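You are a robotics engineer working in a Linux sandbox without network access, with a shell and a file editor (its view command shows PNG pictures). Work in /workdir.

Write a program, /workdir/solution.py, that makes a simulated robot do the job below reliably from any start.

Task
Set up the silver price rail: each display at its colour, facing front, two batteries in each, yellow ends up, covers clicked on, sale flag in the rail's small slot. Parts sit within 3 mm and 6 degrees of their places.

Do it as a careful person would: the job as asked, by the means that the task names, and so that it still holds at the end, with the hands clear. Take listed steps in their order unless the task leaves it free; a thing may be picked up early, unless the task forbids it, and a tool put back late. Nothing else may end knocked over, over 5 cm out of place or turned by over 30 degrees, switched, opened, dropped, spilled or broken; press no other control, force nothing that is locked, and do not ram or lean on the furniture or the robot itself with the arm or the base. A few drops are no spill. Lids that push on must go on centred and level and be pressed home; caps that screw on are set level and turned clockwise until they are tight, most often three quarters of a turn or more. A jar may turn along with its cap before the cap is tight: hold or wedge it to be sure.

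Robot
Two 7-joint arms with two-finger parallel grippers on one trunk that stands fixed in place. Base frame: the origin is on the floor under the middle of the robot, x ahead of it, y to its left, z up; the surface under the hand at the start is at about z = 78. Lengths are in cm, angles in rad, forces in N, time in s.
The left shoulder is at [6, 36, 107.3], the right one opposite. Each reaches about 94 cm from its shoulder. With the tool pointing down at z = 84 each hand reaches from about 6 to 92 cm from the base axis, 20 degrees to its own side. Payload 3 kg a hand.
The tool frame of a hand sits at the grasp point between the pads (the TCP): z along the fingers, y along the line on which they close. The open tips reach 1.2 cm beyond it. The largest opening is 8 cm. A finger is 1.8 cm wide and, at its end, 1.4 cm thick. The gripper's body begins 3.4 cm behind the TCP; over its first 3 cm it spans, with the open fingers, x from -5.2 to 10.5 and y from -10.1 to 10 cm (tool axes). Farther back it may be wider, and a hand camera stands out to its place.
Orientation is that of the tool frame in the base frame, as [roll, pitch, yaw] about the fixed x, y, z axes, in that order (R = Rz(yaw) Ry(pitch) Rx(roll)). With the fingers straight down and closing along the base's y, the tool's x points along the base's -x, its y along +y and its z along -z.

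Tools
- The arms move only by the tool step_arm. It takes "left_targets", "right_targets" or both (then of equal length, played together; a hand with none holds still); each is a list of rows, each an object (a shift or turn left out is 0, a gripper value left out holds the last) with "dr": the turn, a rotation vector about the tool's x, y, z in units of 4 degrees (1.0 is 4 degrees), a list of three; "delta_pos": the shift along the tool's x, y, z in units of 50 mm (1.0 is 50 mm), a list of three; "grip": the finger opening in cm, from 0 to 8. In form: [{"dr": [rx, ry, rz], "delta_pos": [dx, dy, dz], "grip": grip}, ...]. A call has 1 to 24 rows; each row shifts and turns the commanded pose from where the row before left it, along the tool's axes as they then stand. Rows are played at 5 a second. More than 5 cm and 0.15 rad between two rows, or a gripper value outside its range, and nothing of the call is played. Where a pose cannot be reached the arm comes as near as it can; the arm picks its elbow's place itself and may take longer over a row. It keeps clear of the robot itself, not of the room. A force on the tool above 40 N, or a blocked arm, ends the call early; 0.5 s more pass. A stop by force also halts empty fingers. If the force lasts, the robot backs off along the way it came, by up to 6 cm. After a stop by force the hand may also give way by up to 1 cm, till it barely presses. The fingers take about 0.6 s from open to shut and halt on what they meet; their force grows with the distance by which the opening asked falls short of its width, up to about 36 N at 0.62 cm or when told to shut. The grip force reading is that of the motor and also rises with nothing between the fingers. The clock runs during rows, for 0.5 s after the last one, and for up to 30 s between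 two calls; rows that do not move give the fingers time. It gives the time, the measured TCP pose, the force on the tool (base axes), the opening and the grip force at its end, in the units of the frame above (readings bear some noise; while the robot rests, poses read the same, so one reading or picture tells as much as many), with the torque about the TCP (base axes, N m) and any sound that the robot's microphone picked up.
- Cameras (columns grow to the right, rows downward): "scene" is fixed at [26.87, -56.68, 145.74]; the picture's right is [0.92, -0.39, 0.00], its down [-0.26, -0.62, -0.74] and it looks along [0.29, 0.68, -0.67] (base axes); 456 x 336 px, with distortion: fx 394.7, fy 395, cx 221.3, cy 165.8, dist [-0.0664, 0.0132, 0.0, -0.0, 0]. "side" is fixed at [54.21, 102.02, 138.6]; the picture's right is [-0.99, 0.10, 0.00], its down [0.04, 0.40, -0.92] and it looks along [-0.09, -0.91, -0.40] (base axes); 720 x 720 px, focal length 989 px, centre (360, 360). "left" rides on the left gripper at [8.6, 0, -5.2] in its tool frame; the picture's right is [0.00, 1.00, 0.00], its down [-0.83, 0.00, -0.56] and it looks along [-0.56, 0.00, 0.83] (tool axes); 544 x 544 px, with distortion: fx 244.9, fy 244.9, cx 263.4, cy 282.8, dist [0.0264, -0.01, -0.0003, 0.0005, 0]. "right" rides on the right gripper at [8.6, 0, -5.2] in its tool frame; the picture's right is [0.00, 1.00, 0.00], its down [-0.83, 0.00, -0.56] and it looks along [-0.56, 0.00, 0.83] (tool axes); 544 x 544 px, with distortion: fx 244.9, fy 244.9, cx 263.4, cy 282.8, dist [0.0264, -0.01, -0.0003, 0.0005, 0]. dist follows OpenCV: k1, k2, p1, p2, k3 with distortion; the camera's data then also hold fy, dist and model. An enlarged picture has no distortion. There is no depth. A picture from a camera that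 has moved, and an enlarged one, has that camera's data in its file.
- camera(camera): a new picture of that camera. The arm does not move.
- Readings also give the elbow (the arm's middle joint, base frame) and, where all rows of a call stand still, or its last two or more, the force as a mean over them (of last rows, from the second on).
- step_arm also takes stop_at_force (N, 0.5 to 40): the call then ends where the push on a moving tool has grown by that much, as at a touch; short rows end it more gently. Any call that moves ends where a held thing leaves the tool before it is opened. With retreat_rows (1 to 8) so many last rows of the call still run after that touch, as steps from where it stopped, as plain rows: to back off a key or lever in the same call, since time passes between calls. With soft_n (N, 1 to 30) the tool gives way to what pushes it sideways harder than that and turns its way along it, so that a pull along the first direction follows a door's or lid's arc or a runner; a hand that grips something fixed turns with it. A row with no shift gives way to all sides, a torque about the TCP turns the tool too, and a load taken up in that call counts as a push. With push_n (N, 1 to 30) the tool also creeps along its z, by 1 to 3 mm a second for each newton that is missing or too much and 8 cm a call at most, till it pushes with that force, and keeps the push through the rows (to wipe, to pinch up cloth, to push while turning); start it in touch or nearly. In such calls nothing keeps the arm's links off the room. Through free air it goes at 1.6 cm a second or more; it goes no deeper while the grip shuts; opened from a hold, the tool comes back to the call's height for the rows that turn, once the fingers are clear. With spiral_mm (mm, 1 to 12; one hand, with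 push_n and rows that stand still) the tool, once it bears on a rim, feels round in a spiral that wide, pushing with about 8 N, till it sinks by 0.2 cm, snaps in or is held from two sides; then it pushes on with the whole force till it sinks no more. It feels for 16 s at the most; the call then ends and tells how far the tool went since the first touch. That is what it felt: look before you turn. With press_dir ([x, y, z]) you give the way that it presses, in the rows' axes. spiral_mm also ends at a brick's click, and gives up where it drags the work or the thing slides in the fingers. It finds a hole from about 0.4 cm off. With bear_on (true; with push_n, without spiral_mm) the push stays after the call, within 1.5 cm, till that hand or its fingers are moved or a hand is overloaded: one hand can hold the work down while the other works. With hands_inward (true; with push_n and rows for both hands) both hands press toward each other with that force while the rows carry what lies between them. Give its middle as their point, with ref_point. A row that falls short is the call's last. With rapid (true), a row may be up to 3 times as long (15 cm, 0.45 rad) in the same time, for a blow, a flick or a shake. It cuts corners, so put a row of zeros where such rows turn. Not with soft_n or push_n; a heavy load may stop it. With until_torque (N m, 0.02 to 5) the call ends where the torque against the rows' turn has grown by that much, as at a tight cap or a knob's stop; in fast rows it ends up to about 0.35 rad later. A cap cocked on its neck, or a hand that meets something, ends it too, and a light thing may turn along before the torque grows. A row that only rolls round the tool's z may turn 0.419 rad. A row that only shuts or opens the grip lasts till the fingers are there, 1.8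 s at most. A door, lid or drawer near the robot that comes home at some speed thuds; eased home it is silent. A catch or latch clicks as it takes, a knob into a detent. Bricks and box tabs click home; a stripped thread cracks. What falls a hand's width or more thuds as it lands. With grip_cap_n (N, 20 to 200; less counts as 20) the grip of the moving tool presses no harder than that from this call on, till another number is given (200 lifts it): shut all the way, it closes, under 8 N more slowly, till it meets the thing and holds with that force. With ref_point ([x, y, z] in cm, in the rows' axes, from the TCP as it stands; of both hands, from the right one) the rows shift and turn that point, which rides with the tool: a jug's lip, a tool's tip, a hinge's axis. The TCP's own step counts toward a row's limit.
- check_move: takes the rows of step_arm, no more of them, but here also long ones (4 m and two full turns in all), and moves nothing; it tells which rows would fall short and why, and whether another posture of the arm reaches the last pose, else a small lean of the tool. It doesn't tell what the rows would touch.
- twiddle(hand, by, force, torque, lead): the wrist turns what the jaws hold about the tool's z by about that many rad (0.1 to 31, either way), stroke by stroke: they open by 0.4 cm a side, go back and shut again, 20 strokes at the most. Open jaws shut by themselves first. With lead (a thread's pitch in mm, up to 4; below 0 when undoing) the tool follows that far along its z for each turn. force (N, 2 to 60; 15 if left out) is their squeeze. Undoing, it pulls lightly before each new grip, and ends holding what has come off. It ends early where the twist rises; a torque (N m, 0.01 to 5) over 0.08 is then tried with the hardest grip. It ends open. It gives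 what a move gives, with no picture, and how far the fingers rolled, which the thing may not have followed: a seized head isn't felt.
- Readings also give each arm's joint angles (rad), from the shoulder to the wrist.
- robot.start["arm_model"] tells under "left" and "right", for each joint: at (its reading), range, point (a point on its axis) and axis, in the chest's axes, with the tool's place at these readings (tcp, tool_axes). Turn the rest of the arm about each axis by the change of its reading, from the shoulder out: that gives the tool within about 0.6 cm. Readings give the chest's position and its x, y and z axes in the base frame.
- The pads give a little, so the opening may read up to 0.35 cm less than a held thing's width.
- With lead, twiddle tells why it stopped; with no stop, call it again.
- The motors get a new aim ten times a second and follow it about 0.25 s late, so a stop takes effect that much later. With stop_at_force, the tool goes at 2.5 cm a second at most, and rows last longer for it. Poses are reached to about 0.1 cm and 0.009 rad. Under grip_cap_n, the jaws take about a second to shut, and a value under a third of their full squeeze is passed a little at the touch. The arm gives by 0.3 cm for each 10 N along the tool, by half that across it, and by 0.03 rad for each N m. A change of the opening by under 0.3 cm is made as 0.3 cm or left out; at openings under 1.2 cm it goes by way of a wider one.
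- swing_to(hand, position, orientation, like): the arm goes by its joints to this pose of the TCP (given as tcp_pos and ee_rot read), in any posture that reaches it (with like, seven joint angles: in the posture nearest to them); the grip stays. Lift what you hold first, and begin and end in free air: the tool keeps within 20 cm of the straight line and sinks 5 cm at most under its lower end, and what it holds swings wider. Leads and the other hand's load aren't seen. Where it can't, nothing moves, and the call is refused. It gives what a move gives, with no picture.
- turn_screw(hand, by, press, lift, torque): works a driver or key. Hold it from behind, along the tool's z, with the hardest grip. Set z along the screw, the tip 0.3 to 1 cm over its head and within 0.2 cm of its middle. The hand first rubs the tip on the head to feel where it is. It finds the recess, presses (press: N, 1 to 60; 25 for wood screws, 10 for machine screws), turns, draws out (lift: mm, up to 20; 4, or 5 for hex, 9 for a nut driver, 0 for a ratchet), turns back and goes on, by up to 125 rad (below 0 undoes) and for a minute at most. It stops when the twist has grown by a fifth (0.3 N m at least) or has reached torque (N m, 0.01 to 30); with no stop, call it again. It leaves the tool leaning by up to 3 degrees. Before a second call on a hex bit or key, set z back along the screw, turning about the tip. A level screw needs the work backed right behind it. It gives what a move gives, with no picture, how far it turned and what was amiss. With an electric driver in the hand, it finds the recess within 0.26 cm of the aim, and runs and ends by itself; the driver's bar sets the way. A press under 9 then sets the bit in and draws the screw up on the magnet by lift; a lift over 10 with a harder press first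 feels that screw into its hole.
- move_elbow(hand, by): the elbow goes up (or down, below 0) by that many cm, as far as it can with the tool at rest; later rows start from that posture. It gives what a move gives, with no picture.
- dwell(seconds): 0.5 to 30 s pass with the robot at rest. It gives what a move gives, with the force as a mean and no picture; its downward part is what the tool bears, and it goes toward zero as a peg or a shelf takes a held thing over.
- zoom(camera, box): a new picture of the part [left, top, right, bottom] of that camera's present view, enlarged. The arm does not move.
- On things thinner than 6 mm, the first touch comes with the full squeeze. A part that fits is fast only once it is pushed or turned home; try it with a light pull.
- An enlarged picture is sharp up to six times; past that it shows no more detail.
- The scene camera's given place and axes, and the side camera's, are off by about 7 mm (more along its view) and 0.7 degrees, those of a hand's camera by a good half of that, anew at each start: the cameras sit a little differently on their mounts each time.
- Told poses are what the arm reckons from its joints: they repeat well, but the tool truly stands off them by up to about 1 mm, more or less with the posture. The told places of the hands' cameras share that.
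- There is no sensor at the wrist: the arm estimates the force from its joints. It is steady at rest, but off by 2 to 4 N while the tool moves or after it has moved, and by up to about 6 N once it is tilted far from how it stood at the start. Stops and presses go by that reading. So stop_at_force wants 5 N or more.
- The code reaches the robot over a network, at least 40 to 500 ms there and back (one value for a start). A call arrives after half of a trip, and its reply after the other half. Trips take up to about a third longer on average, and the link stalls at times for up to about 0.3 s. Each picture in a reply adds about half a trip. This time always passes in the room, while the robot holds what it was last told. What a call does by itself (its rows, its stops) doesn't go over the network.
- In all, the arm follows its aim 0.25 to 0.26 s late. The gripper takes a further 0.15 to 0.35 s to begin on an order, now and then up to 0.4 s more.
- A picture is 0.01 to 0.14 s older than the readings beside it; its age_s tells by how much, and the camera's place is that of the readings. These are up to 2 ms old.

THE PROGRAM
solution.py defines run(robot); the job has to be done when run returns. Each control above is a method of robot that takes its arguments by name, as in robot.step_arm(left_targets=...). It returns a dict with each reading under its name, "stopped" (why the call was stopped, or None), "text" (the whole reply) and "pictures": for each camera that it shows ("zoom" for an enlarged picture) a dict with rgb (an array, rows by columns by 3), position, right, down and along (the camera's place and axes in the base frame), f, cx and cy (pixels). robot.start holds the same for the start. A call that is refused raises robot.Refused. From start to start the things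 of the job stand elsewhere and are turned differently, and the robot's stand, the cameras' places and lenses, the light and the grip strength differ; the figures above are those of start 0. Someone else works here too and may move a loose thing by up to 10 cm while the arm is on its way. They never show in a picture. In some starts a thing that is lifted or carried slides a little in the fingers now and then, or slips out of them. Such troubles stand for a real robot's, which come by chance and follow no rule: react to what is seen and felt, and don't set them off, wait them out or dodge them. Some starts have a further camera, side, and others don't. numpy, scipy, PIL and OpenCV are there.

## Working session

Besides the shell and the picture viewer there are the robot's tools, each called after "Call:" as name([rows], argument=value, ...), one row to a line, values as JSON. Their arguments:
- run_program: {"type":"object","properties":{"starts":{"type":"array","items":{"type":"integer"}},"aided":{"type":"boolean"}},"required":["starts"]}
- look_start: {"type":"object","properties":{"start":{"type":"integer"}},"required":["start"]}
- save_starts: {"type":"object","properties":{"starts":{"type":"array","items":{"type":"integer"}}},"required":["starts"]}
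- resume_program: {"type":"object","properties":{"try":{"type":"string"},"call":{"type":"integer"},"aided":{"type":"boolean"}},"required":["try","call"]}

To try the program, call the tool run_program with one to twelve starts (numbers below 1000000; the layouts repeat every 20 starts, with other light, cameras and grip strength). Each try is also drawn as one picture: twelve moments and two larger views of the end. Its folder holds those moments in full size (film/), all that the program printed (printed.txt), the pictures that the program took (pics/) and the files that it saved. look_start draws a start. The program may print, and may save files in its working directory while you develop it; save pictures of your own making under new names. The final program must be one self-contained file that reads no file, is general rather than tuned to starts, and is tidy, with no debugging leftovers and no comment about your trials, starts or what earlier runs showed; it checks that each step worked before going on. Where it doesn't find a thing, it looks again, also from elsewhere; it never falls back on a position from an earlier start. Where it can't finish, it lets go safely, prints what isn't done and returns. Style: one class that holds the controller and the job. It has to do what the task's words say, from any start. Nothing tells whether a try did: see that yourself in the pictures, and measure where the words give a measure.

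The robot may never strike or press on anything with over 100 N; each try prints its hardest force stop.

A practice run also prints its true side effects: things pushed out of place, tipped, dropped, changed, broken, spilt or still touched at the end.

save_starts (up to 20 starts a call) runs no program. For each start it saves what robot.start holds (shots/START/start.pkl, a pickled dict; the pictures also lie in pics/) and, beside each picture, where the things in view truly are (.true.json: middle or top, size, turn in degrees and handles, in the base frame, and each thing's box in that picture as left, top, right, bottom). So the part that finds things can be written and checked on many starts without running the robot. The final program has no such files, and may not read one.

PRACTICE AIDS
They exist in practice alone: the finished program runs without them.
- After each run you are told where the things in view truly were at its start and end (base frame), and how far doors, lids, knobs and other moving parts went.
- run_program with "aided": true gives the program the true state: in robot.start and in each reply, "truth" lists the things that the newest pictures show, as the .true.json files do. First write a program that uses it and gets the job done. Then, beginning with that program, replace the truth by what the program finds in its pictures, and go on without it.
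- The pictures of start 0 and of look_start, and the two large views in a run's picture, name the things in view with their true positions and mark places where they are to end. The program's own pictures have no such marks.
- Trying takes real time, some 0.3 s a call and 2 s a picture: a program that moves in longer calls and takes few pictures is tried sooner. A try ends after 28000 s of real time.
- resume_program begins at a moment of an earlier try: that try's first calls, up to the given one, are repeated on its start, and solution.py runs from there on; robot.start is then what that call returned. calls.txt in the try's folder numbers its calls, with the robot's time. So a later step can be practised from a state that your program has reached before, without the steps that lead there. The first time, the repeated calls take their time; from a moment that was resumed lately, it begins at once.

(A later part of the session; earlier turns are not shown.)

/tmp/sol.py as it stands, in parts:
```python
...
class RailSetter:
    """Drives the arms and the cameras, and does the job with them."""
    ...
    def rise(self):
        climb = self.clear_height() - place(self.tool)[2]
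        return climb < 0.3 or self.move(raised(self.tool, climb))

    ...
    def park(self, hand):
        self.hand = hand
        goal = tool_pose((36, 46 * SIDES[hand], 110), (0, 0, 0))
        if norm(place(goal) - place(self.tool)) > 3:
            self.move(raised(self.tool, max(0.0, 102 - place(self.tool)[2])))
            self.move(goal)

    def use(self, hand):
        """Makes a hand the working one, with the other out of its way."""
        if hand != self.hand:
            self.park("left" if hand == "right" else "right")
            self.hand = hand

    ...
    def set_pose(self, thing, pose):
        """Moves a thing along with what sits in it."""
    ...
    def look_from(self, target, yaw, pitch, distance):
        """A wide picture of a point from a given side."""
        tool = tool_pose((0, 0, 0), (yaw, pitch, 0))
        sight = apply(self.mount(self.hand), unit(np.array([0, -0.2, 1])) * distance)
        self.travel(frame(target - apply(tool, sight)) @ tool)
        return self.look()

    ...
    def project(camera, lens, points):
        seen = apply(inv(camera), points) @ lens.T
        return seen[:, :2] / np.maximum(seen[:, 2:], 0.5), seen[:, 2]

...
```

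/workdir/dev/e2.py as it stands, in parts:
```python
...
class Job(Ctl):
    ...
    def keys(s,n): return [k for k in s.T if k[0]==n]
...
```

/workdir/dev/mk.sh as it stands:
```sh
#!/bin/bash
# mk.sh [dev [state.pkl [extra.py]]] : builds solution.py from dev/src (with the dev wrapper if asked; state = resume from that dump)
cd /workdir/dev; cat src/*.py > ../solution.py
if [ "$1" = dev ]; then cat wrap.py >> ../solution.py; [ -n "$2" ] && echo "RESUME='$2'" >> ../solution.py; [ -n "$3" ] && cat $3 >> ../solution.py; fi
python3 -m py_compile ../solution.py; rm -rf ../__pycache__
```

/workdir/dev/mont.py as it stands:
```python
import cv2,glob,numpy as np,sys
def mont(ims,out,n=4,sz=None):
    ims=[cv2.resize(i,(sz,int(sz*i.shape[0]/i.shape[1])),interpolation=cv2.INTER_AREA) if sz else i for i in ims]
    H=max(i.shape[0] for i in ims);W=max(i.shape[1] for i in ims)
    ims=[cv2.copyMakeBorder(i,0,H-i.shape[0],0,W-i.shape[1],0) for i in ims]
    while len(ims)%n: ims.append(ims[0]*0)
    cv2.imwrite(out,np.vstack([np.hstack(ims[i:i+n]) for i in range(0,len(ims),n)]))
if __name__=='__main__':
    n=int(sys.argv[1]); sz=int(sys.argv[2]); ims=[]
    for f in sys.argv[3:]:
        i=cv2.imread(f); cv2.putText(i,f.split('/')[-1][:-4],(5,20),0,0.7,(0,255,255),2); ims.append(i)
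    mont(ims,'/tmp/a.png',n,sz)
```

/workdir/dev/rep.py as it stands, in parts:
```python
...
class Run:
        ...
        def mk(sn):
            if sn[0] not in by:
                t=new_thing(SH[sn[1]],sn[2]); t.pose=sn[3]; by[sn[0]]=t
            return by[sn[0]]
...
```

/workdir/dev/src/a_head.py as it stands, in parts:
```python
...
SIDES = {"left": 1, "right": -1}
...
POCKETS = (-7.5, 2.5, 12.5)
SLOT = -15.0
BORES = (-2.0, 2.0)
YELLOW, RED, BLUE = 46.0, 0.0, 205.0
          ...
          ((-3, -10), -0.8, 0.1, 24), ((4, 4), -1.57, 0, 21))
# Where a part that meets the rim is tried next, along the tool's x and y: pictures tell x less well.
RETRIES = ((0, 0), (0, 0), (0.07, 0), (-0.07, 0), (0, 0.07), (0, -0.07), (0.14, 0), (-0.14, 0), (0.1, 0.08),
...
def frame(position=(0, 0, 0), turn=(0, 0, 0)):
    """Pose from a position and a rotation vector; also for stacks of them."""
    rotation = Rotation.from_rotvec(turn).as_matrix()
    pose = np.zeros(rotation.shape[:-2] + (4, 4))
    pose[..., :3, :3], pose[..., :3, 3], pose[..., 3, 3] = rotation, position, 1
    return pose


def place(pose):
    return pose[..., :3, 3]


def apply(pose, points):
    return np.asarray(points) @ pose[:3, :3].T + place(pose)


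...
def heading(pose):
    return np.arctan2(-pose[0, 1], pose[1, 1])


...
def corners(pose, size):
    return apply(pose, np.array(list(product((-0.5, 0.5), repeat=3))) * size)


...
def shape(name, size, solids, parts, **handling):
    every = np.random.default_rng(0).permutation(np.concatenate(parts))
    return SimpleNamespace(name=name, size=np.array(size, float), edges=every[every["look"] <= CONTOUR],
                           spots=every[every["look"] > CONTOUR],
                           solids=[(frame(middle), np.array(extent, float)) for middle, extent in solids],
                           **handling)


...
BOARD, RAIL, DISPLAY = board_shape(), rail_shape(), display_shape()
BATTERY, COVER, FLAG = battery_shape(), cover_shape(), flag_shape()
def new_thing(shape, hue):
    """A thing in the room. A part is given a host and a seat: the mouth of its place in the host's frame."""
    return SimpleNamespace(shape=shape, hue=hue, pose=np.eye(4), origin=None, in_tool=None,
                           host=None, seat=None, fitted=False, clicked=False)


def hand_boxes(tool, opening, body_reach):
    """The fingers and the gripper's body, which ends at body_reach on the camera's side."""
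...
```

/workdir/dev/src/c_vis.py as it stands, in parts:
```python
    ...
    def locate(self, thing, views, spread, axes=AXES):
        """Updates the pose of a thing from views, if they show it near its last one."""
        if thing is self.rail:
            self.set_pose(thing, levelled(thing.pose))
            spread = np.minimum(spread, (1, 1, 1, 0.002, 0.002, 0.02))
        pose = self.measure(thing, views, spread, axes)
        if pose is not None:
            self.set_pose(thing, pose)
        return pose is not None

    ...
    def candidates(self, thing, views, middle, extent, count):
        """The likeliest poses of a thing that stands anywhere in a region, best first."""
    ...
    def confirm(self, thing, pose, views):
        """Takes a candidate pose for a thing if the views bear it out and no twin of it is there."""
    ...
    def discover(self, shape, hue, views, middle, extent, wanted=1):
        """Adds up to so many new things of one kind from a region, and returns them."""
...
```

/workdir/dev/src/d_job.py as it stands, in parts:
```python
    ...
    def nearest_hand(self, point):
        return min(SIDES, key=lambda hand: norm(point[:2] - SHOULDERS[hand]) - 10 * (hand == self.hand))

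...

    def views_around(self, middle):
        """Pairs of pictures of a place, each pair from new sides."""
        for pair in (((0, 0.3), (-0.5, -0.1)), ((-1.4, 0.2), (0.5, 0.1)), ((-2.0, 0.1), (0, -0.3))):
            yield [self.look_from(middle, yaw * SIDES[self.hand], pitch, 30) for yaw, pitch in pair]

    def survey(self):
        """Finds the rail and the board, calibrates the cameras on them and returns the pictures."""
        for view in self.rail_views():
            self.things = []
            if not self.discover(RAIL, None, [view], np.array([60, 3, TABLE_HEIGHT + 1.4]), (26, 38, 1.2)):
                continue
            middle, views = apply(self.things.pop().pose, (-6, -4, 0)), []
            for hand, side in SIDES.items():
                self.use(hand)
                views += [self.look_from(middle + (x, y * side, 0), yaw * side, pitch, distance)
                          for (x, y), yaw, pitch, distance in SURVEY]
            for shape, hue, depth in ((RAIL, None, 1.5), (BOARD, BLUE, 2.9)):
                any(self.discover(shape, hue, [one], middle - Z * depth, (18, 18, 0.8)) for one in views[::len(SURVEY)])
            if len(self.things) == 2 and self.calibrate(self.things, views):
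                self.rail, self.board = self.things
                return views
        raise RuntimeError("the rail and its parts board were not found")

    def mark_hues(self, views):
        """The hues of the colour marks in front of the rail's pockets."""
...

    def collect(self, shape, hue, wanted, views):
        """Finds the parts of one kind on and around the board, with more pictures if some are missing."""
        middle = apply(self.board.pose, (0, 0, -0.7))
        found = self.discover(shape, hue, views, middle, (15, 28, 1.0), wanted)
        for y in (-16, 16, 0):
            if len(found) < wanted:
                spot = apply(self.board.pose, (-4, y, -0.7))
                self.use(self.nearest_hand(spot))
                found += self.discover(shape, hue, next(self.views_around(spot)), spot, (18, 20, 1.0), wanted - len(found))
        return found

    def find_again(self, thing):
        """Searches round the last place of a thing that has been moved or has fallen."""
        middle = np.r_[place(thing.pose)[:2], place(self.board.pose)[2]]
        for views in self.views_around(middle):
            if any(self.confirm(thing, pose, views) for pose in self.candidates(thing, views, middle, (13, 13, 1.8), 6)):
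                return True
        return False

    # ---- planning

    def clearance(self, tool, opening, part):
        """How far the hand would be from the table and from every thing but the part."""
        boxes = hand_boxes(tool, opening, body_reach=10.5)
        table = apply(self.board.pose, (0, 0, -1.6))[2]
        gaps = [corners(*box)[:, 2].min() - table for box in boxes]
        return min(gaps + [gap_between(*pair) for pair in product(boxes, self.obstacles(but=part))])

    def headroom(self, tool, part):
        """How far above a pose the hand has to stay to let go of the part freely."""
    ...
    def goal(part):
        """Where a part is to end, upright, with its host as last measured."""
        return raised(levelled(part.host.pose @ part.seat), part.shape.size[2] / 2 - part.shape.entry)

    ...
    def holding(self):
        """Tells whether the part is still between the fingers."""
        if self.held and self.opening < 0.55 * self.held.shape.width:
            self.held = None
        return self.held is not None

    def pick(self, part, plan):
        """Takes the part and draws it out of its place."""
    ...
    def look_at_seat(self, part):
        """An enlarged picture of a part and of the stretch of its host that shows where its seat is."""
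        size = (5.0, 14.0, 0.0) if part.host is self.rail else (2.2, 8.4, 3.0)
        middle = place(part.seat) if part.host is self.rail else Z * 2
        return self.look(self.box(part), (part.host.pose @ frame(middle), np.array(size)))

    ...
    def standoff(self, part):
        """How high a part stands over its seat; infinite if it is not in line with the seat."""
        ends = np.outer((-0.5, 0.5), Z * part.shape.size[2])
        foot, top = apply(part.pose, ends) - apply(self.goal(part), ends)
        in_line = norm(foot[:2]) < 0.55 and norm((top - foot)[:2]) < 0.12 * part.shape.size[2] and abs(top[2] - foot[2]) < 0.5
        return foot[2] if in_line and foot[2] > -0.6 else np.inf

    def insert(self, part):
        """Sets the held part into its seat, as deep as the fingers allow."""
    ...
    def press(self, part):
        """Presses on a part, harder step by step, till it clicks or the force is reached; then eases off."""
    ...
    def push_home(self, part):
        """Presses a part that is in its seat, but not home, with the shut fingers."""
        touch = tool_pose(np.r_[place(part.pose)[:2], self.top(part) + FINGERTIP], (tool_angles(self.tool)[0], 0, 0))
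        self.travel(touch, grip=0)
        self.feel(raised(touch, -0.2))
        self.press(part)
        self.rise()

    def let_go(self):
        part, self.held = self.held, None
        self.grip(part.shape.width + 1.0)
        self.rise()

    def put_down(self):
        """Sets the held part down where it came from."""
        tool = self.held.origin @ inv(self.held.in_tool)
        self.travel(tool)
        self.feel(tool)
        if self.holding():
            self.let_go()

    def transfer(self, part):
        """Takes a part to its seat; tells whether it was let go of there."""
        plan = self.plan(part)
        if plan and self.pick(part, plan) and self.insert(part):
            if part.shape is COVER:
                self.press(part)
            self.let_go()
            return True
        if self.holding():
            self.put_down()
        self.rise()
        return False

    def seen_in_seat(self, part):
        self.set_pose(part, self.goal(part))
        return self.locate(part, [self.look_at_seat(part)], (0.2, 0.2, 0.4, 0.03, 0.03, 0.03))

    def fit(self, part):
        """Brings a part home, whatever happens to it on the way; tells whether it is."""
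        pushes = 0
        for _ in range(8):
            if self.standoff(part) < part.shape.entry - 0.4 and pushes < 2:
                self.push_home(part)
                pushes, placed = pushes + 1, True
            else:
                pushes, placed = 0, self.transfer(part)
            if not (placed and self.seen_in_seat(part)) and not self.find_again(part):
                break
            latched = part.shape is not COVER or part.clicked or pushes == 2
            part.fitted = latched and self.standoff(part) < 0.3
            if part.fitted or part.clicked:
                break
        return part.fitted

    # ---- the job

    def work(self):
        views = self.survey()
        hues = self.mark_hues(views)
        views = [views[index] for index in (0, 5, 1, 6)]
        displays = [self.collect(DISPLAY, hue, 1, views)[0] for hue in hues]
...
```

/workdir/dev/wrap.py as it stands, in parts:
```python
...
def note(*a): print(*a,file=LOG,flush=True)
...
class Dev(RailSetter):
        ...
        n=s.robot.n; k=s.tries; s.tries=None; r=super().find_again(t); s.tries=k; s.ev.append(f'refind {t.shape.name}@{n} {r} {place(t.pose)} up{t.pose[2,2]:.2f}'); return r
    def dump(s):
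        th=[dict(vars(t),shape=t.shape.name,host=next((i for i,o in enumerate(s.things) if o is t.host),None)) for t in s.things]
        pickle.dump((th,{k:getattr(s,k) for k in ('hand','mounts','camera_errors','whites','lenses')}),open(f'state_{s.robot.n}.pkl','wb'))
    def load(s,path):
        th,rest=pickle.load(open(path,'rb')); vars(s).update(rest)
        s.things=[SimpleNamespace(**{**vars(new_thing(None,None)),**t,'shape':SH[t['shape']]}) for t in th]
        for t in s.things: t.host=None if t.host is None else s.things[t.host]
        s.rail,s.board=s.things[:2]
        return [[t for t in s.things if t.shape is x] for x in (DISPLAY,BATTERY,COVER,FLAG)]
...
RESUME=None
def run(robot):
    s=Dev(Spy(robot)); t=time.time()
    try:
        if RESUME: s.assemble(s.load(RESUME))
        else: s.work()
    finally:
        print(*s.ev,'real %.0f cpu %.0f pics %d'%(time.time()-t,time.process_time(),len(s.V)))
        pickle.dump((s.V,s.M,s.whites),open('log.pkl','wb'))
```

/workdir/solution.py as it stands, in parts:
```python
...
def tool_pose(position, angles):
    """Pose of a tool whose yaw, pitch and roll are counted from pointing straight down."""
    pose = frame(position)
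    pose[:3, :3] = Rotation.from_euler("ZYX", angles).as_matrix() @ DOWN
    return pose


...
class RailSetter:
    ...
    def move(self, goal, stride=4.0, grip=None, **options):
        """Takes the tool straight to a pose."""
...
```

```bash
cd /workdir/dev
python3 - <<'EOF'
p='src/c_vis.py'; s=open(p).read()
s=s.replace("(1, 1, 1, 0.002, 0.002, 0.02)","(1, 1, 0.04, 0.002, 0.002, 0.02)")
open(p,'w').write(s)
p='src/d_job.py'; s=open(p).read()
old=s[s.index("    def collect"):s.index("    # ---- planning")]
s=s.replace(old,'''    def collect(self, shape, hue, wanted, views):
        """Finds the parts of one kind, with more pictures for those that the views don't show."""
        found = self.discover(shape, hue, views, apply(self.board.pose, (0, 0, -0.7)), (15, 28, 1.0), wanted)
        while len(found) < wanted:
            found.append(new_thing(shape, hue))
            if not self.search(found[-1], self.board_spots()):
                raise RuntimeError(f"a {shape.name} was not found")
            self.things.append(found[-1])
        return found

    def board_spots(self):
        """Places on the board, each with the sides that it is to be looked at from."""
        return [(apply(self.board.pose, (-3, y, 0)), sides) for sides in SIGHTS for y in (-16, 0, 16)]

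    def search(self, thing, spots):
        for middle, sides in spots:
            if not self.held:
                self.use(self.nearest_hand(middle))
            views = [self.look_from(middle, yaw * SIDES[self.hand], pitch, 30) for yaw, pitch in sides]
            if any(self.confirm(thing, pose, views) for pose in self.candidates(thing, views, middle, (14, 14, 1.8), 8)):
                return True
        return False

    def find_again(self, thing):
        """Searches for a thing that has been moved or has fallen, first round its last place."""
        middle = np.r_[place(thing.pose)[:2], place(self.board.pose)[2]]
        return self.search(thing, [(middle, sides) for sides in SIGHTS] + self.board_spots()[:3])

''')
old=s[s.index("    def views_around"):s.index("    def survey")]
s=s.replace(old,"")
old=s[s.index("    def transfer"):]
s=s.replace(old,'''    def transfer(self, part):
        """Takes a part to its seat, or else back to where it was."""
        plan = self.plan(part)
        if plan and self.pick(part, plan) and self.insert(part):
            if part.shape is COVER:
                self.press(part)
            self.let_go()
        elif self.holding():
            self.put_down()
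        self.rise()

    def seen_in_seat(self, part):
        """Looks for a part in its seat if it was last over it."""
        if self.standoff(part) == np.inf:
            return False
        self.set_pose(part, self.goal(part))
        return self.locate(part, [self.look_at_seat(part)], (0.2, 0.2, 0.4, 0.03, 0.03, 0.03))

    def fit(self, part):
        """Brings a part home, whatever happens to it on the way; tells whether it is."""
        pushes = 0
        for _ in range(8):
            if self.standoff(part) < part.shape.entry - 0.4 and pushes < 2:
                self.push_home(part)
                pushes += 1
            else:
                self.transfer(part)
                pushes = 0
            seen = self.seen_in_seat(part) or part.clicked or self.find_again(part)
            latched = part.shape is not COVER or part.clicked or pushes == 2
            part.fitted = seen and latched and self.standoff(part) < 0.3
            if part.fitted or not seen:
                break
        return part.fitted

    # ---- the job

    def take_stock(self):
        """Finds all parts and gives each its seat; returns them in the stages of the job."""
        views = self.survey()
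        hues = self.mark_hues(views)
        views = [views[index] for index in (0, 5, 1, 6)]
        displays = [self.collect(DISPLAY, hue, 1, views)[0] for hue in hues]
        flags = self.collect(FLAG, RED, 1, views)
        batteries = self.collect(BATTERY, YELLOW, 6, views)
        covers = self.collect(COVER, None, 3, views)
        for battery in batteries:
            battery.pose = frame(place(battery.pose), Z * heading(self.rail.pose))
        for parts in (batteries, covers):
            parts.sort(key=lambda part: apply(inv(self.rail.pose), place(part.pose)) @ (-0.1, 1, 0))
        seats = [(self.rail, (0, y, 1.5)) for y in POCKETS]
        seats += [(display, (0, y, 3.4)) for display in displays for y in BORES]
        seats += [(display, (0, 0, 4.4)) for display in displays] + [(self.rail, (0, SLOT, 1.5))]
        for part, (host, mouth) in zip(displays + batteries + covers + flags, seats):
            part.host, part.seat = host, frame(mouth)
        return displays, batteries, covers, flags

    def assemble(self, stages):
        """Fits the parts stage by stage, first those that allow the deepest grasp."""
        for parts in stages:
            while waiting := [part for part in parts if not part.fitted]:
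                plans = [self.plan(part) for part in waiting]
                part = waiting[np.argmin([plan.hold[2, 3] if plan else np.inf for plan in plans])]
                if not self.fit(part):
                    raise RuntimeError(f"a {part.shape.name} could not be brought home")

    def work(self):
        try:
            self.assemble(self.take_stock())
            print("The price rail is set up.")
        except Exception as error:
            waiting = [thing.shape.name for thing in self.things if thing.host and not thing.fitted]
            print(f"Stopped: {error}. Not fitted: {', '.join(waiting) or 'all parts'}.")
            if self.holding():
                self.put_down()
        for hand in SIDES:
            self.park(hand)


def run(robot):
    RailSetter(robot).work()
''')
open(p,'w').write(s)
p='src/a_head.py'; s=open(p).read()
s=s.replace("# Where a part that meets","""# Pairs of views (yaw, pitch) for a search.
SIGHTS = (((0, 0.3), (-0.5, -0.1)), ((-1.4, 0.2), (0.5, 0.1)), ((-2.0, 0.1), (0, -0.3)))
# Where a part that meets""")
open(p,'w').write(s)
p='wrap.py'; s=open(p).read()
s=s.replace("        if RESUME: s.assemble(s.load(RESUME))\n        else: s.work()","        if RESUME: s.take_stock=lambda: s.load(RESUME)\n        s.work()")
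s=s.replace("    def dump(s):","    def take_stock(s):\n        try: return super().take_stock()\n        except BaseException: note(traceback.format_exc()); raise\n    def dump(s):")
open(p,'w').write(s)
EOF
./mk.sh dev
```

```text
(no output)
```

Call:
run_program(starts=[3,8,7,14], aided=true)

```text
start 3: the program ran to its end; ended at 462 s after 337 calls; force stops 0; side effects: none; picture: runs/021_start3/film.png
truly, at the start (base frame, cm): price display middle [48.5, 4.1, 82.0], turned -90.0 degrees; battery middle [48.0, -16.0, 81.9], turned -90.0 degrees; battery middle [48.0, -20.5, 81.9], turned -90.0 degrees; price display middle [48.5, -7.3, 82.0], turned -90.0 degrees; battery middle [48.0, -25.0, 81.9], turned -90.0 degrees; battery middle [43.0, -16.0, 81.9], turned -90.0 degrees; price display middle [48.5, 15.5, 82.0], turned -90.0 degrees; battery middle [43.0, -20.5, 81.9], turned -90.0 degrees; battery middle [43.0, -25.0, 81.9], turned -90.0 degrees; sale flag middle [56.8, -23.5, 83.6], turned -90.0 degrees; battery cover middle [44.1, 1.8, 80.4], turned 104.0 degrees; battery cover middle [44.2, -9.9, 80.4], turned 87.0 degrees; battery cover middle [42.5, 15.5, 80.4], turned -90.0 degrees; spray bottle trigger middle [84.8, 2.0, 100.5], turned to -0.0 degrees (shut 0.0, open 20.0); delivery note middle [69.4, -20.0, 78.0], turned -95.0 degrees; crumpled paper middle [68.1, -5.6, 79.6]
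truly, at the end (base frame, cm): price display middle [57.5, 13.4, 84.4], turned -90.0 degrees; battery middle [57.6, 11.4, 86.6], turned -91.0 degrees; battery middle [57.5, 1.4, 86.6], turned -87.0 degrees; price display middle [57.5, 3.5, 84.4], turned -90.0 degrees; battery middle [57.5, -8.5, 86.6], turned -89.0 degrees; battery middle [57.6, 15.4, 86.6], turned -90.0 degrees; price display middle [57.5, -6.5, 84.4], turned -90.0 degrees; battery middle [57.4, 5.5, 86.6], turned -90.0 degrees; battery middle [57.6, -4.5, 86.6], turned -90.0 degrees; sale flag middle [57.6, -14.0, 85.8], turned -90.0 degrees; battery cover middle [57.5, 3.5, 88.2], turned 90.0 degrees; battery cover middle [57.5, -6.5, 88.2], turned 90.0 degrees; battery cover middle [57.5, 13.4, 88.2], turned -90.0 degrees
truly, parts that move: spray bottle trigger turns from 0 (shut) to 20 (open) degrees: -0 at the start, -0 to -0 on the way, -0 at the end; right bench drawer slides from 0 (shut) to 380 (open) mm: 0 at the start, 0 to 0 on the way, 0 at the end
dL1 SLIP@32 z94.8 refind display@33 True [48.51 15.47 81.97] up1.00; dL1; dL1; bL1; bL1; bL1; bL1; bL1; bL1; cL1; cL1; cL1; sR1; The price rail is set up.
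real 942 cpu 72 pics 112

start 8: the program ran to its end; ended at 313 s after 180 calls; force stops 0; side effects: none; picture: runs/021_start8/film.png
truly, at the start (base frame, cm): price display middle [53.5, 14.1, 82.0], turned -90.0 degrees; battery middle [53.0, -6.0, 81.9], turned -90.0 degrees; battery middle [53.0, -10.5, 81.9], turned -90.0 degrees; price display middle [53.5, 2.7, 82.0], turned -90.0 degrees; battery middle [53.0, -15.0, 81.9], turned -90.0 degrees; battery middle [48.0, -6.0, 81.9], turned -90.0 degrees; price display middle [53.5, 25.5, 82.0], turned -90.0 degrees; battery middle [48.0, -10.5, 81.9], turned -90.0 degrees; battery middle [48.0, -15.0, 81.9], turned -90.0 degrees; sale flag middle [61.8, -13.5, 83.6], turned -90.0 degrees; battery cover middle [47.5, 14.1, 80.4], turned -90.0 degrees; battery cover middle [47.5, 2.7, 80.4], turned -90.0 degrees; battery cover middle [47.8, 28.0, 80.4], turned 79.0 degrees; price rail middle [62.5, 11.0, 80.9], turned -90.0 degrees; spray bottle trigger middle [89.8, 12.1, 100.5], turned to -0.0 degrees (shut 0.0, open 20.0); delivery note middle [74.4, -10.0, 78.0], turned -95.0 degrees
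truly, at the end (base frame, cm): price display middle [62.5, 23.5, 84.4], turned -90.0 degrees; battery middle [53.0, -6.0, 81.9], turned -90.0 degrees; battery middle [53.0, -10.5, 81.9], turned -89.0 degrees; price display middle [62.5, 13.5, 84.4], turned -90.0 degrees; battery middle [53.0, -13.3, 81.7], turned -1.0 degrees; battery middle [48.0, -6.0, 81.9], turned -90.0 degrees; price display middle [62.5, 3.5, 84.4], turned -90.0 degrees; battery middle [48.0, -10.5, 81.9], turned -90.0 degrees; battery middle [48.0, -15.0, 81.9], turned -90.0 degrees; sale flag middle [61.8, -13.5, 83.6], turned -90.0 degrees; battery cover middle [47.5, 14.1, 80.4], turned -90.0 degrees; battery cover middle [47.5, 2.7, 80.4], turned -90.0 degrees; battery cover middle [47.8, 28.0, 80.4], turned 79.0 degrees
truly, parts that move: spray bottle trigger turns from 0 (shut) to 20 (open) degrees: -0 at the start, -0 to -0 on the way, -0 at the end; right bench drawer slides from 0 (shut) to 380 (open) mm: 0 at the start, 0 to 0 on the way, 0 at the end
dL1; dL1; dL1; bR0 FAILED SLIP@99 z93.74 refind battery@100 True [ 53.12 -11.63  79.41] up1.00 refind battery@110 True [ 53.08 -12.01  80.41] up1.00 refind battery@118 True [ 53.08 -11.9   80.38] up1.00 refind battery@126 True [ 53.08 -12.02  79.92] up1.00 refind battery@134 True [ 53.13 -11.63  79.63] up1.00 refind battery@146 True [ 53.11 -11.55  79.53] up1.00 refind battery@162 True [ 53.13 -11.94  80.35] up1.00 refind battery@170 True [ 53.1  -11.9   80.51] up1.00; Stopped: a battery could not be brought home. Not fitted: sale flag, battery, battery, battery, battery, battery, battery, cover, cover, cover.
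real 563 cpu 94 pics 74

start 7: the program ran to its end; ended at 178 s after 114 calls; force stops 0; side effects: none; picture: runs/021_start7/film.png
truly, at the start (base frame, cm): price display middle [63.5, 4.1, 82.0], turned -90.0 degrees; battery middle [63.0, -16.0, 81.9], turned -90.0 degrees; battery middle [63.0, -20.5, 81.9], turned -90.0 degrees; price display middle [63.5, -7.3, 82.0], turned -90.0 degrees; battery middle [63.0, -25.0, 81.9], turned -90.0 degrees; battery middle [58.0, -16.0, 81.9], turned -90.0 degrees; price display middle [63.5, 15.5, 82.0], turned -90.0 degrees; battery middle [58.0, -20.5, 81.9], turned -90.0 degrees; battery middle [58.0, -25.0, 81.9], turned -90.0 degrees; sale flag middle [71.8, -23.5, 83.6], turned -90.0 degrees; battery cover middle [57.5, 4.1, 80.4], turned -90.0 degrees; battery cover middle [58.0, -10.0, 80.4], turned 84.0 degrees; battery cover middle [57.5, 15.5, 80.4], turned -90.0 degrees; parts board middle [65.3, -3.5, 79.6], turned -90.0 degrees; price rail middle [72.5, 1.0, 80.9], turned -90.0 degrees
truly, at the end (base frame, cm): price display middle [72.5, 13.5, 84.4], turned -90.0 degrees; battery middle [63.0, -16.0, 81.9], turned -90.0 degrees; battery middle [63.0, -20.5, 81.9], turned -90.0 degrees; price display middle [63.5, -7.3, 82.0], turned -90.0 degrees; battery middle [63.0, -25.0, 81.9], turned -90.0 degrees; battery middle [58.0, -16.0, 81.9], turned -90.0 degrees; price display middle [72.5, -6.5, 84.4], turned -90.0 degrees; battery middle [58.0, -20.5, 81.9], turned -90.0 degrees; battery middle [58.0, -25.0, 81.9], turned -90.0 degrees; sale flag middle [71.8, -23.5, 83.6], turned -90.0 degrees; battery cover middle [57.5, 4.1, 80.4], turned -90.0 degrees; battery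 cover middle [58.0, -10.0, 80.4], turned 84.0 degrees; battery cover middle [57.5, 15.5, 80.4], turned -90.0 degrees
truly, parts that move: right bench drawer slides from 0 (shut) to 380 (open) mm: 0 at the start, 0 to 0 on the way, 0 at the end
dR1; dL1; dL0 FAILED refind display@72 True [63.42 -7.38 81.94] up1.00 refind display@77 True [63.43 -7.33 81.93] up1.00 refind display@82 True [63.39 -7.38 81.98] up1.00 refind display@87 True [63.42 -7.39 81.91] up1.00 refind display@92 True [63.41 -7.41 81.85] up1.00 refind display@97 True [63.39 -7.37 81.97] up1.00 refind display@102 True [63.39 -7.4  81.96] up1.00 refind display@107 True [63.41 -7.38 81.91] up1.00; Stopped: a display could not be brought home. Not fitted: display, sale flag, battery, battery, battery, battery, battery, battery, cover, cover, cover.
real 338 cpu 59 pics 44

start 14: the program ran to its end; ended at 262 s after 131 calls; force stops 0; side effects: none; picture: runs/021_start14/film.png
truly, at the start (base frame, cm): price display middle [63.5, 9.1, 82.0], turned -90.0 degrees; battery middle [63.0, -11.0, 81.9], turned -90.0 degrees; battery middle [63.0, -15.5, 81.9], turned -90.0 degrees; price display middle [63.5, -2.3, 82.0], turned -90.0 degrees; battery middle [63.0, -20.0, 81.9], turned -90.0 degrees; battery middle [58.0, -11.0, 81.9], turned -90.0 degrees; price display middle [63.5, 20.5, 82.0], turned -90.0 degrees; battery middle [58.0, -15.5, 81.9], turned -90.0 degrees; battery middle [58.0, -20.0, 81.9], turned -90.0 degrees; sale flag middle [71.8, -18.5, 83.6], turned -90.0 degrees; battery cover middle [55.6, 7.8, 80.4], turned -55.0 degrees; battery cover middle [57.5, -2.3, 80.4], turned -90.0 degrees; battery cover middle [57.5, 20.5, 80.4], turned -90.0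 degrees; parts board middle [65.3, 1.5, 79.6], turned -90.0 degrees; price rail middle [72.5, 6.0, 80.9], turned -90.0 degrees
truly, at the end (base frame, cm): price display middle [61.7, 8.9, 81.2], turned -82.0 degrees; battery middle [63.0, -11.0, 81.9], turned -90.0 degrees; battery middle [63.0, -15.5, 81.9], turned -90.0 degrees; price display middle [63.5, -2.3, 82.0], turned -90.0 degrees; battery middle [63.0, -20.0, 81.9], turned -90.0 degrees; battery middle [58.0, -11.0, 81.9], turned -90.0 degrees; price display middle [72.5, -1.5, 84.4], turned -90.0 degrees; battery middle [58.0, -15.5, 81.9], turned -90.0 degrees; battery middle [58.0, -20.0, 81.9], turned -90.0 degrees; sale flag middle [71.8, -18.5, 83.6], turned -90.0 degrees; battery cover middle [55.6, 7.8, 80.4], turned -55.0 degrees; battery cover middle [57.5, -2.3, 80.4], turned -90.0 degrees; battery cover middle [57.5, 20.5, 80.4], turned -90.0 degrees
truly, parts that move: right bench drawer slides from 0 (shut) to 380 (open) mm: 0 at the start, 0 to 0 on the way, 0 at the end
dL1; dR0 FAILED SLIP@55 z94.94 refind display@56 True [71.34 -1.8  80.41] up1.00 refind display@74 True [71.16 -1.85 80.66] up1.00 refind display@79 True [70.99 -1.91 80.48] up1.00 refind display@84 True [72.54  0.94 84.27] up1.00 nofit dis M68 0.47 refind display@94 True [71.12 -1.87 80.6 ] up1.00 refind display@114 True [71.02 -1.34 80.61] up1.00 refind display@119 True [71.26 -1.92 80.74] up1.00 refind display@124 True [71.24 -1.9  80.82] up1.00; Stopped: a display could not be brought home. Not fitted: display, display, sale flag, battery, battery, battery, battery, battery, battery, cover, cover, cover.
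real 445 cpu 80 pics 50
```

```bash
cd /workdir/runs; for p in 3:32 8:99 14:55; do s=${p%:*}; n=${p#*:}; echo start $s; grep -E "step ($((n-2))|$((n-1))|$n|$((n+1))) " 021_start$s/log.txt | cut -c1-190; done; sed -n '/FIT display \[63.4.*-7/,+6p' 021_start7/log.txt | cut -c1-170; ls 021_start14/film | tr '\n' ' '; python3 ../dev/mont.py 2 800 $(ls 021_start8/pics/*right.png | tail -1) $(ls 021_start14/pics/*left.png 021_start14/pics/*right.png | sort | tail -1)
```

```text
start 3
   step 30 r 1 [48.5, 15.67, 83.25] F [-1.3, -2.2, -0.4] w 2.21  
   step 31 r 6 [48.41, 15.67, 85.75] F [0.7, 0.8, -3.0] w 2.21  
   step 32 r 3 [48.49, 15.66, 94.8] F [-2.0, 0.1, -0.8] w 0.0 stopped in row 3 (right hand): the held thing left the tool; the commanded pose is now the 
   step 33 r 2 [48.46, 15.66, 99.3] F [-1.2, 2.1, -2.3] w 0.0  
start 8
   step 97 l 1 [52.93, -15.05, 83.01] F [-0.4, 1.1, -0.5] w 1.04  
   step 98 l 6 [52.99, -15.06, 85.52] F [-0.1, 3.8, -1.3] w 1.04  
   step 99 l 3 [53.01, -15.05, 93.74] F [-0.1, 0.5, 1.1] w 0.0 stopped in row 3 (left hand): the held thing left the tool; the commanded pose is now the  
   step 100 l 1 [53.0, -15.07, 97.08] F [0.9, 1.9, 0.9] w 0.0  
start 14
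   step 53 l 1 [63.52, 9.1, 83.16] F [1.1, 1.1, -1.0] w 2.21  
   step 54 l 6 [63.51, 9.13, 85.69] F [0.9, 0.7, -1.3] w 2.21  
   step 55 l 3 [63.49, 9.16, 94.94] F [0.3, 1.1, 0.3] w 0.0 stopped in row 3 (left hand): the held thing left the tool; the commanded pose is now the  
   step 56 l 2 [63.5, 9.17, 99.42] F [1.5, -0.2, -2.5] w 0.0  
FIT display [63.48 -7.4  81.93] call 72
['left hand out of reach, approached as far as the arm can: row 12 (row 12: the arm is stretched; short by 1.4 cm and 0.087 rad)']   step 73 l 13 [67.72, -4.56, 100.36] F
['left hand out of reach, approached as far as the arm can: row 1 (row 1: the arm is stretched; short by 1.5 cm and 0.087 rad)']   step 74 l 2 [67.66, -4.7, 100.45] F [-2
   step 76 l 4 [58.89, -4.85, 101.57] F [-0.3, -2.3, 0.2] w 3.18  
   M60 display  [75, 77] r 0.74 moved [-0.02  0.   -0.02 -0.09  0.47  0.45] err [-0.08 -0.08 -0.06  0.    0.5   0.  ] 
['left hand out of reach, approached as far as the arm can: row 5 (row 5: the arm is stretched; short by 0.9 cm and 0.07 rad)']   step 78 l 5 [66.25, -7.16, 101.85] F [-0
['left hand out of reach, approached as far as the arm can: row 1 (row 1: the arm is stretched; short by 0.9 cm and 0.052 rad)']   step 79 l 1 [66.27, -7.07, 101.84] F [1
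00_0s.png 01_14s.png 02_32s.png 03_74s.png 04_91s.png 05_103s.png 06_131s.png 07_149s.png 08_180s.png 09_202s.png 10_242s.png 11_262s.png 
```

View /tmp/a.png

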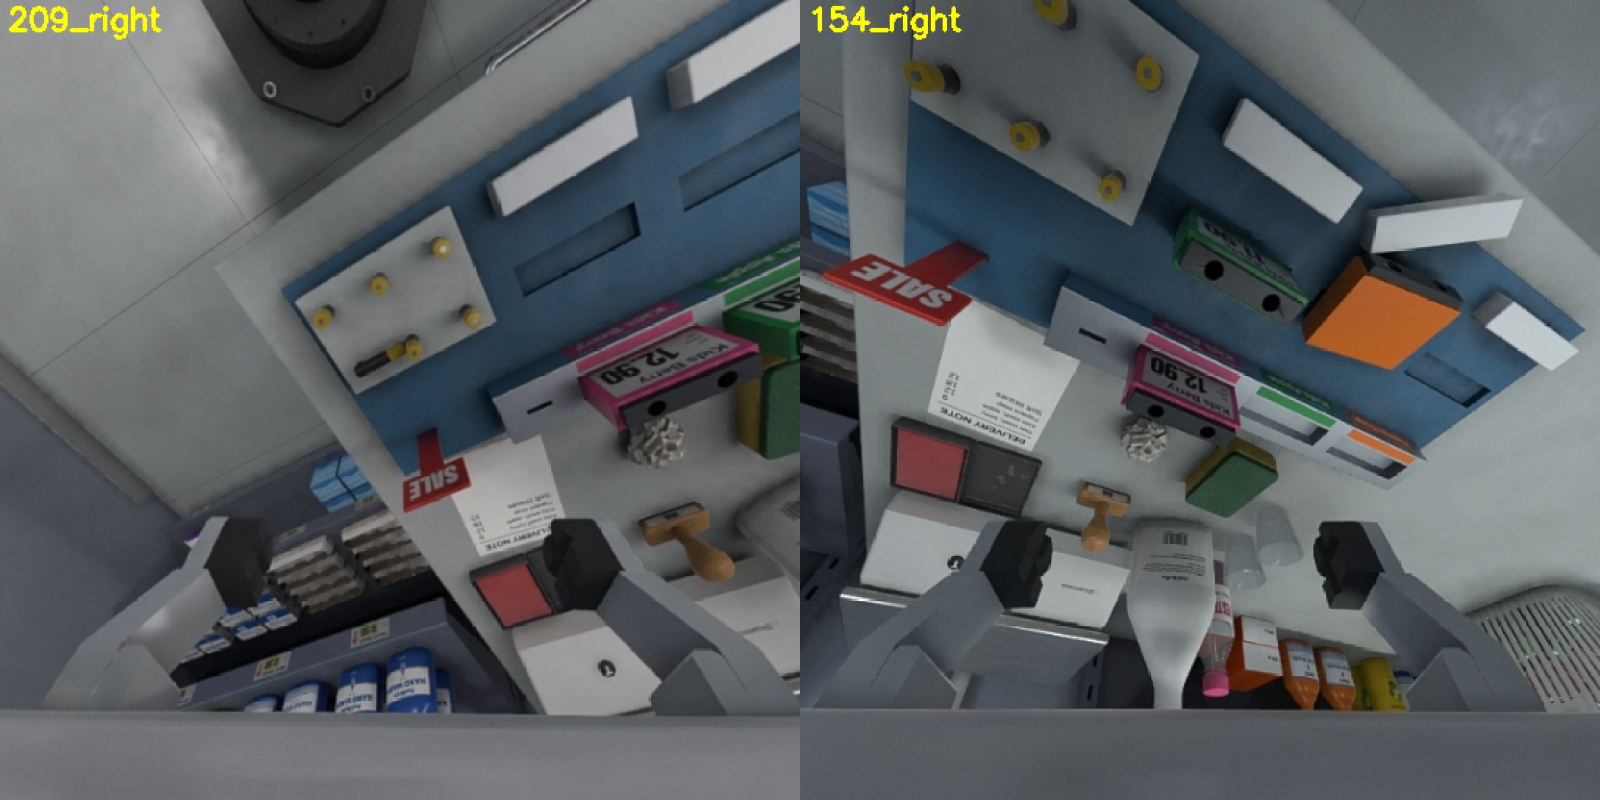

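```bash
cd /workdir/dev
cat > x1.py <<'EOF'
def run(robot):
    s=RailSetter(robot); out=[]
    s.hand='right'; s.move(tool_pose((36,-46,110),(0,0,0)))
    s.hand='left'
    for yaw,roll in ((0,0),(-1.5708,0)):
        s.move(tool_pose((55,30,112),(yaw,0,roll)))
        p=robot.zoom(camera='side',box=[100,0,620,520])['pictures']['zoom']; out.append((s.tool,p))
    s.move(tool_pose((55,30,112),(0,0,0)))
    # look at the left hand from below with the right camera
    s.hand='right'; s.move(tool_pose((55,-15,100),(0,0,0))); s.move(tool_pose((55,-10,98),(1.5708,0,0)));  s.move(tool_pose((55,-8,95),(1.5708,-1.1,0)))
    print(s.reply['text'])
    out.append((s.tools['left'],robot.zoom(camera='right',box=[100,50,440,390])['pictures']['zoom']))
    s.hand='left'; s.move(tool_pose((55,30,112),(0,0,-1.2)))
    out.append((s.tools['left'],robot.zoom(camera='right',box=[100,50,440,390])['pictures']['zoom']))
    s.move(tool_pose((55,30,112),(0,0,0)))
    import pickle; pickle.dump(out,open('hand.pkl','wb'))
    r=robot.check_move(left_targets=[{'delta_pos':[0,0,1]},{'dr':[0,20,0]},{'delta_pos':[0,0,10]}]); print(r.keys()); print({k:v for k,v in r.items() if k!='pictures'})
    r=robot.check_move(left_targets=[{'delta_pos':[0,0,1]}]); print({k:v for k,v in r.items() if k!='pictures'})
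    print(robot.start['arm_model']['left'])
EOF
cat src/*.py x1.py > ../solution.py
```

```text
(no output)
```

Call:
run_program(starts=[0], aided=true)

```text
start 0: the program ran to its end; ended at 29 s after 15 calls; force stops 0; side effects: none; picture: runs/022_start0/film.png
truly, at the start (base frame, cm): price display middle [53.5, 4.1, 82.0], turned -90.0 degrees; battery middle [53.0, -16.0, 81.9], turned -90.0 degrees; battery middle [53.0, -20.5, 81.9], turned -90.0 degrees; price display middle [53.5, -7.3, 82.0], turned -90.0 degrees; battery middle [53.0, -25.0, 81.9], turned -90.0 degrees; battery middle [48.0, -16.0, 81.9], turned -90.0 degrees; price display middle [53.5, 15.5, 82.0], turned -90.0 degrees; battery middle [48.0, -20.5, 81.9], turned -90.0 degrees; battery middle [48.0, -25.0, 81.9], turned -90.0 degrees; sale flag middle [61.8, -23.5, 83.6], turned -90.0 degrees; battery cover middle [47.5, 4.1, 80.4], turned -90.0 degrees; battery cover middle [46.1, -10.5, 80.4], turned 142.0 degrees; battery cover middle [47.5, 15.5, 80.4], turned -90.0 degrees; delivery note middle [74.4, -20.0, 78.0], turned -95.0 degrees; parts board middle [55.2, -3.5, 79.6], turned -90.0 degrees; crumpled paper middle [73.1, -5.6, 79.6]
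truly, at the end (base frame, cm): price display middle [53.5, 4.1, 82.0], turned -90.0 degrees; battery middle [53.0, -16.0, 81.9], turned -90.0 degrees; battery middle [53.0, -20.5, 81.9], turned -90.0 degrees; price display middle [53.5, -7.3, 82.0], turned -90.0 degrees; battery middle [53.0, -25.0, 81.9], turned -90.0 degrees; battery middle [48.0, -16.0, 81.9], turned -90.0 degrees; price display middle [53.5, 15.5, 82.0], turned -90.0 degrees; battery middle [48.0, -20.5, 81.9], turned -90.0 degrees; battery middle [48.0, -25.0, 81.9], turned -90.0 degrees; sale flag middle [61.8, -23.5, 83.6], turned -90.0 degrees; battery cover middle [47.5, 4.1, 80.4], turned -90.0 degrees; battery cover middle [46.1, -10.5, 80.4], turned 142.0 degrees; battery cover middle [47.5, 15.5, 80.4], turned -90.0 degrees; parts board middle [55.2, -3.5, 79.6], turned -90.0 degrees; price rail middle [62.5, 1.0, 80.9], turned -90.0 degrees; crumpled paper middle [73.1, -5.6, 79.6]
ice display', 'centre': [53.5, -7.3, 82.0], 'size': [8.4, 2.2, 6.8], 'yaw': -90.0, 'tilt': 0, 'foot_top_z': [78.6, 85.4]}, {'name': 'battery', 'centre': [53.0, -25.0, 81.9], 'size': [1.0, 1.0, 4.4], 'yaw': -90.0, 'tilt': 0, 'foot_top_z': [79.7, 84.1]}, {'name': 'battery', 'centre': [48.0, -16.0, 81.9], 'size': [1.0, 1.0, 4.4], 'yaw': -90.0, 'tilt': 0, 'foot_top_z': [79.7, 84.1]}, {'name': 'price display', 'centre': [53.5, 15.5, 82.0], 'size': [8.4, 2.2, 6.8], 'yaw': -90.0, 'tilt': 0, 'foot_top_z': [78.6, 85.4]}, {'name': 'battery', 'centre': [48.0, -20.5, 81.9], 'size': [1.0, 1.0, 4.4], 'yaw': -90.0, 'tilt': 0, 'foot_top_z': [79.7, 84.1]}, {'name': 'battery', 'centre': [48.0, -25.0, 81.9], 'size': [1.0, 1.0, 4.4], 'yaw': -90.0, 'tilt': 0, 'foot_top_z': [79.7, 84.1]}, {'name': 'sale flag', 'centre': [61.8, -23.5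, 83.6], 'size': [5.2, 0.4, 10.8], 'yaw': -90.0, 'tilt': 2, 'foot_top_z': [78.2, 89.0]}, {'name': 'battery cover', 'centre': [47.5, 4.1, 80.4], 'size': [8.4, 2.2, 2.0], 'yaw': -90.0, 'tilt': 0, 'foot_top_z': [79.4, 81.4]}, {'name': 'battery cover', 'centre': [46.1, -10.5, 80.4], 'size': [8.4, 2.2, 2.0], 'yaw': 142.0, 'tilt': 0, 'foot_top_z': [79.4, 81.4]}, {'name': 'battery cover', 'centre': [47.5, 15.5, 80.4], 'size': [8.4, 2.2, 2.0], 'yaw': -90.0, 'tilt': 0, 'foot_top_z': [79.4, 81.4]}, {'name': 'parts board', 'centre': [55.2, -3.5, 79.6], 'size': [48.4, 20.5, 3.2], 'yaw': -90.0, 'tilt': 0, 'foot_top_z': [78.0, 81.2]}, {'name': 'price rail', 'centre': [62.5, 1.0, 80.9], 'size': [36.0, 5.0, 3.0], 'yaw': -90.0, 'tilt': 0, 'foot_top_z': [79.4, 82.4]}, {'name': 'crumpled paper', 'centre': [73.1, -5.6, 79.6], 'corners': [[75.3, -6.6, 79.5], [74.6, -3.9, 79.9], [71.0, -4.2, 79.6], [71.6, -7.2, 79.6]], 'top_z': 81.6}]}
{'at': [0.12182, -0.33336, 0.13125, 2.40175, 0.04957, 1.06936, 0.22218], 'range': [[-2.86234, 2.86234], [-1.72788, 1.72788], [-2.86234, 2.86234], [0.10472, 3.03687], [-2.86234, 2.86234], [-0.57596, 3.12414], [-3.64774, 2.07694]], 'point': [[6.0, 36.0, 0.0], [6.0, 36.0, 0.0], [-4.26, 37.26, 29.86], [3.28, 35.25, 32.54], [39.91, 26.55, 21.37], [39.91, 26.55, 21.37], [48.51, 24.6, 10.68]], 'axis': [[0.0, 0.0, -1.0], [0.1215, 0.9926, 0.0], [0.3248, -0.0398, -0.9449], [0.2432, 0.969, 0.0428], [-0.8561, 0.1937, 0.4792], [0.2203, 0.9754, -0.0007], [-0.0015, 0.001, 1.0]], 'slides': [False, False, False, False, False, False, False], 'tcp': [48.53, 24.59, 0.68], 'tool_axes': [[-1.0, -0.0002, -0.0015], [-0.0002, 1.0, -0.001], [0.0015, -0.001, -1.0]]}
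```

```bash
cd /workdir/dev; sed -e "s/'truth': .*//" ../runs/022_start0/printed.txt | grep -v "^left_\|^right_\|^chest" | cut -c1-700 | head -12; cat > t10.py <<'EOF'
from off import *
from mont import mont
out=pickle.load(open('/workdir/runs/022_start0/hand.pkl','rb')); ims=[]
for tool,p in out:
    im=np.ascontiguousarray(np.array(p['rgb'])[...,::-1]); k=800/im.shape[1]; im=cv2.resize(im,None,fx=k,fy=k,interpolation=cv2.INTER_CUBIC)
    cam=frame(p['position'],Rotation.from_matrix(np.array([p['right'],p['down'],p['along']]).T).as_rotvec()); K=np.array([[p['f']*k,0,p['cx']*k],[0,p['f']*k,p['cy']*k],[0,0,1]])
    for b in hand_boxes(tool,8,10.5):
        c=corners(*b); px=RailSetter.project(cam,K,c)[0].astype(int)
        for i in range(8):
            for j in (1,2,4):
                if i&j==0: cv2.line(im,tuple(px[i].tolist()),tuple(px[i|j].tolist()),(0,255,0),1)
    ims.append(im)
mont(ims,'/tmp/a.png',2)
EOF
python3 t10.py
```

```text
t: 22.1
right joints allow a turn about the tool's z of: [4.363, -1.222]
dict_keys(['stopped', 'text', 'left hand would fall short', 'truth', 'pictures'])
{'stopped': None, 'text': "left hand would fall short: row 3 (row 3: the arm would meet the robot's body; short by 6.6 cm and 0.0 rad; no clear posture reaches the last pose from here)", 'left hand would fall short': "row 3 (row 3: the arm would meet the robot's body; short by 6.6 cm and 0.0 rad; no clear posture reaches the last pose from here)", 
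{'stopped': None, 'text': 'every row is in reach', 'every row is in reach': '', 
{'at': [0.12182, -0.33336, 0.13125, 2.40175, 0.04957, 1.06936, 0.22218], 'range': [[-2.86234, 2.86234], [-1.72788, 1.72788], [-2.86234, 2.86234], [0.10472, 3.03687], [-2.86234, 2.86234], [-0.57596, 3.12414], [-3.64774, 2.07694]], 'point': [[6.0, 36.0, 0.0], [6.0, 36.0, 0.0], [-4.26, 37.26, 29.86], [3.28, 35.25, 32.54], [39.91, 26.55, 21.37], [39.91, 26.55, 21.37], [48.51, 24.6, 10.68]], 'axis': [[0.0, 0.0, -1.0], [0.1215, 0.9926, 0.0], [0.3248, -0.0398, -0.9449], [0.2432, 0.969, 0.0428], [-0.8561, 0.1937, 0.4792], [0.2203, 0.9754, -0.0007], [-0.0015, 0.001, 1.0]], 'slides': [False, False, False, False, False, False, False], 'tcp': [48.53, 24.59, 0.68], 'tool_axes': [[-1.0, -0.0002, -0.0015],
```

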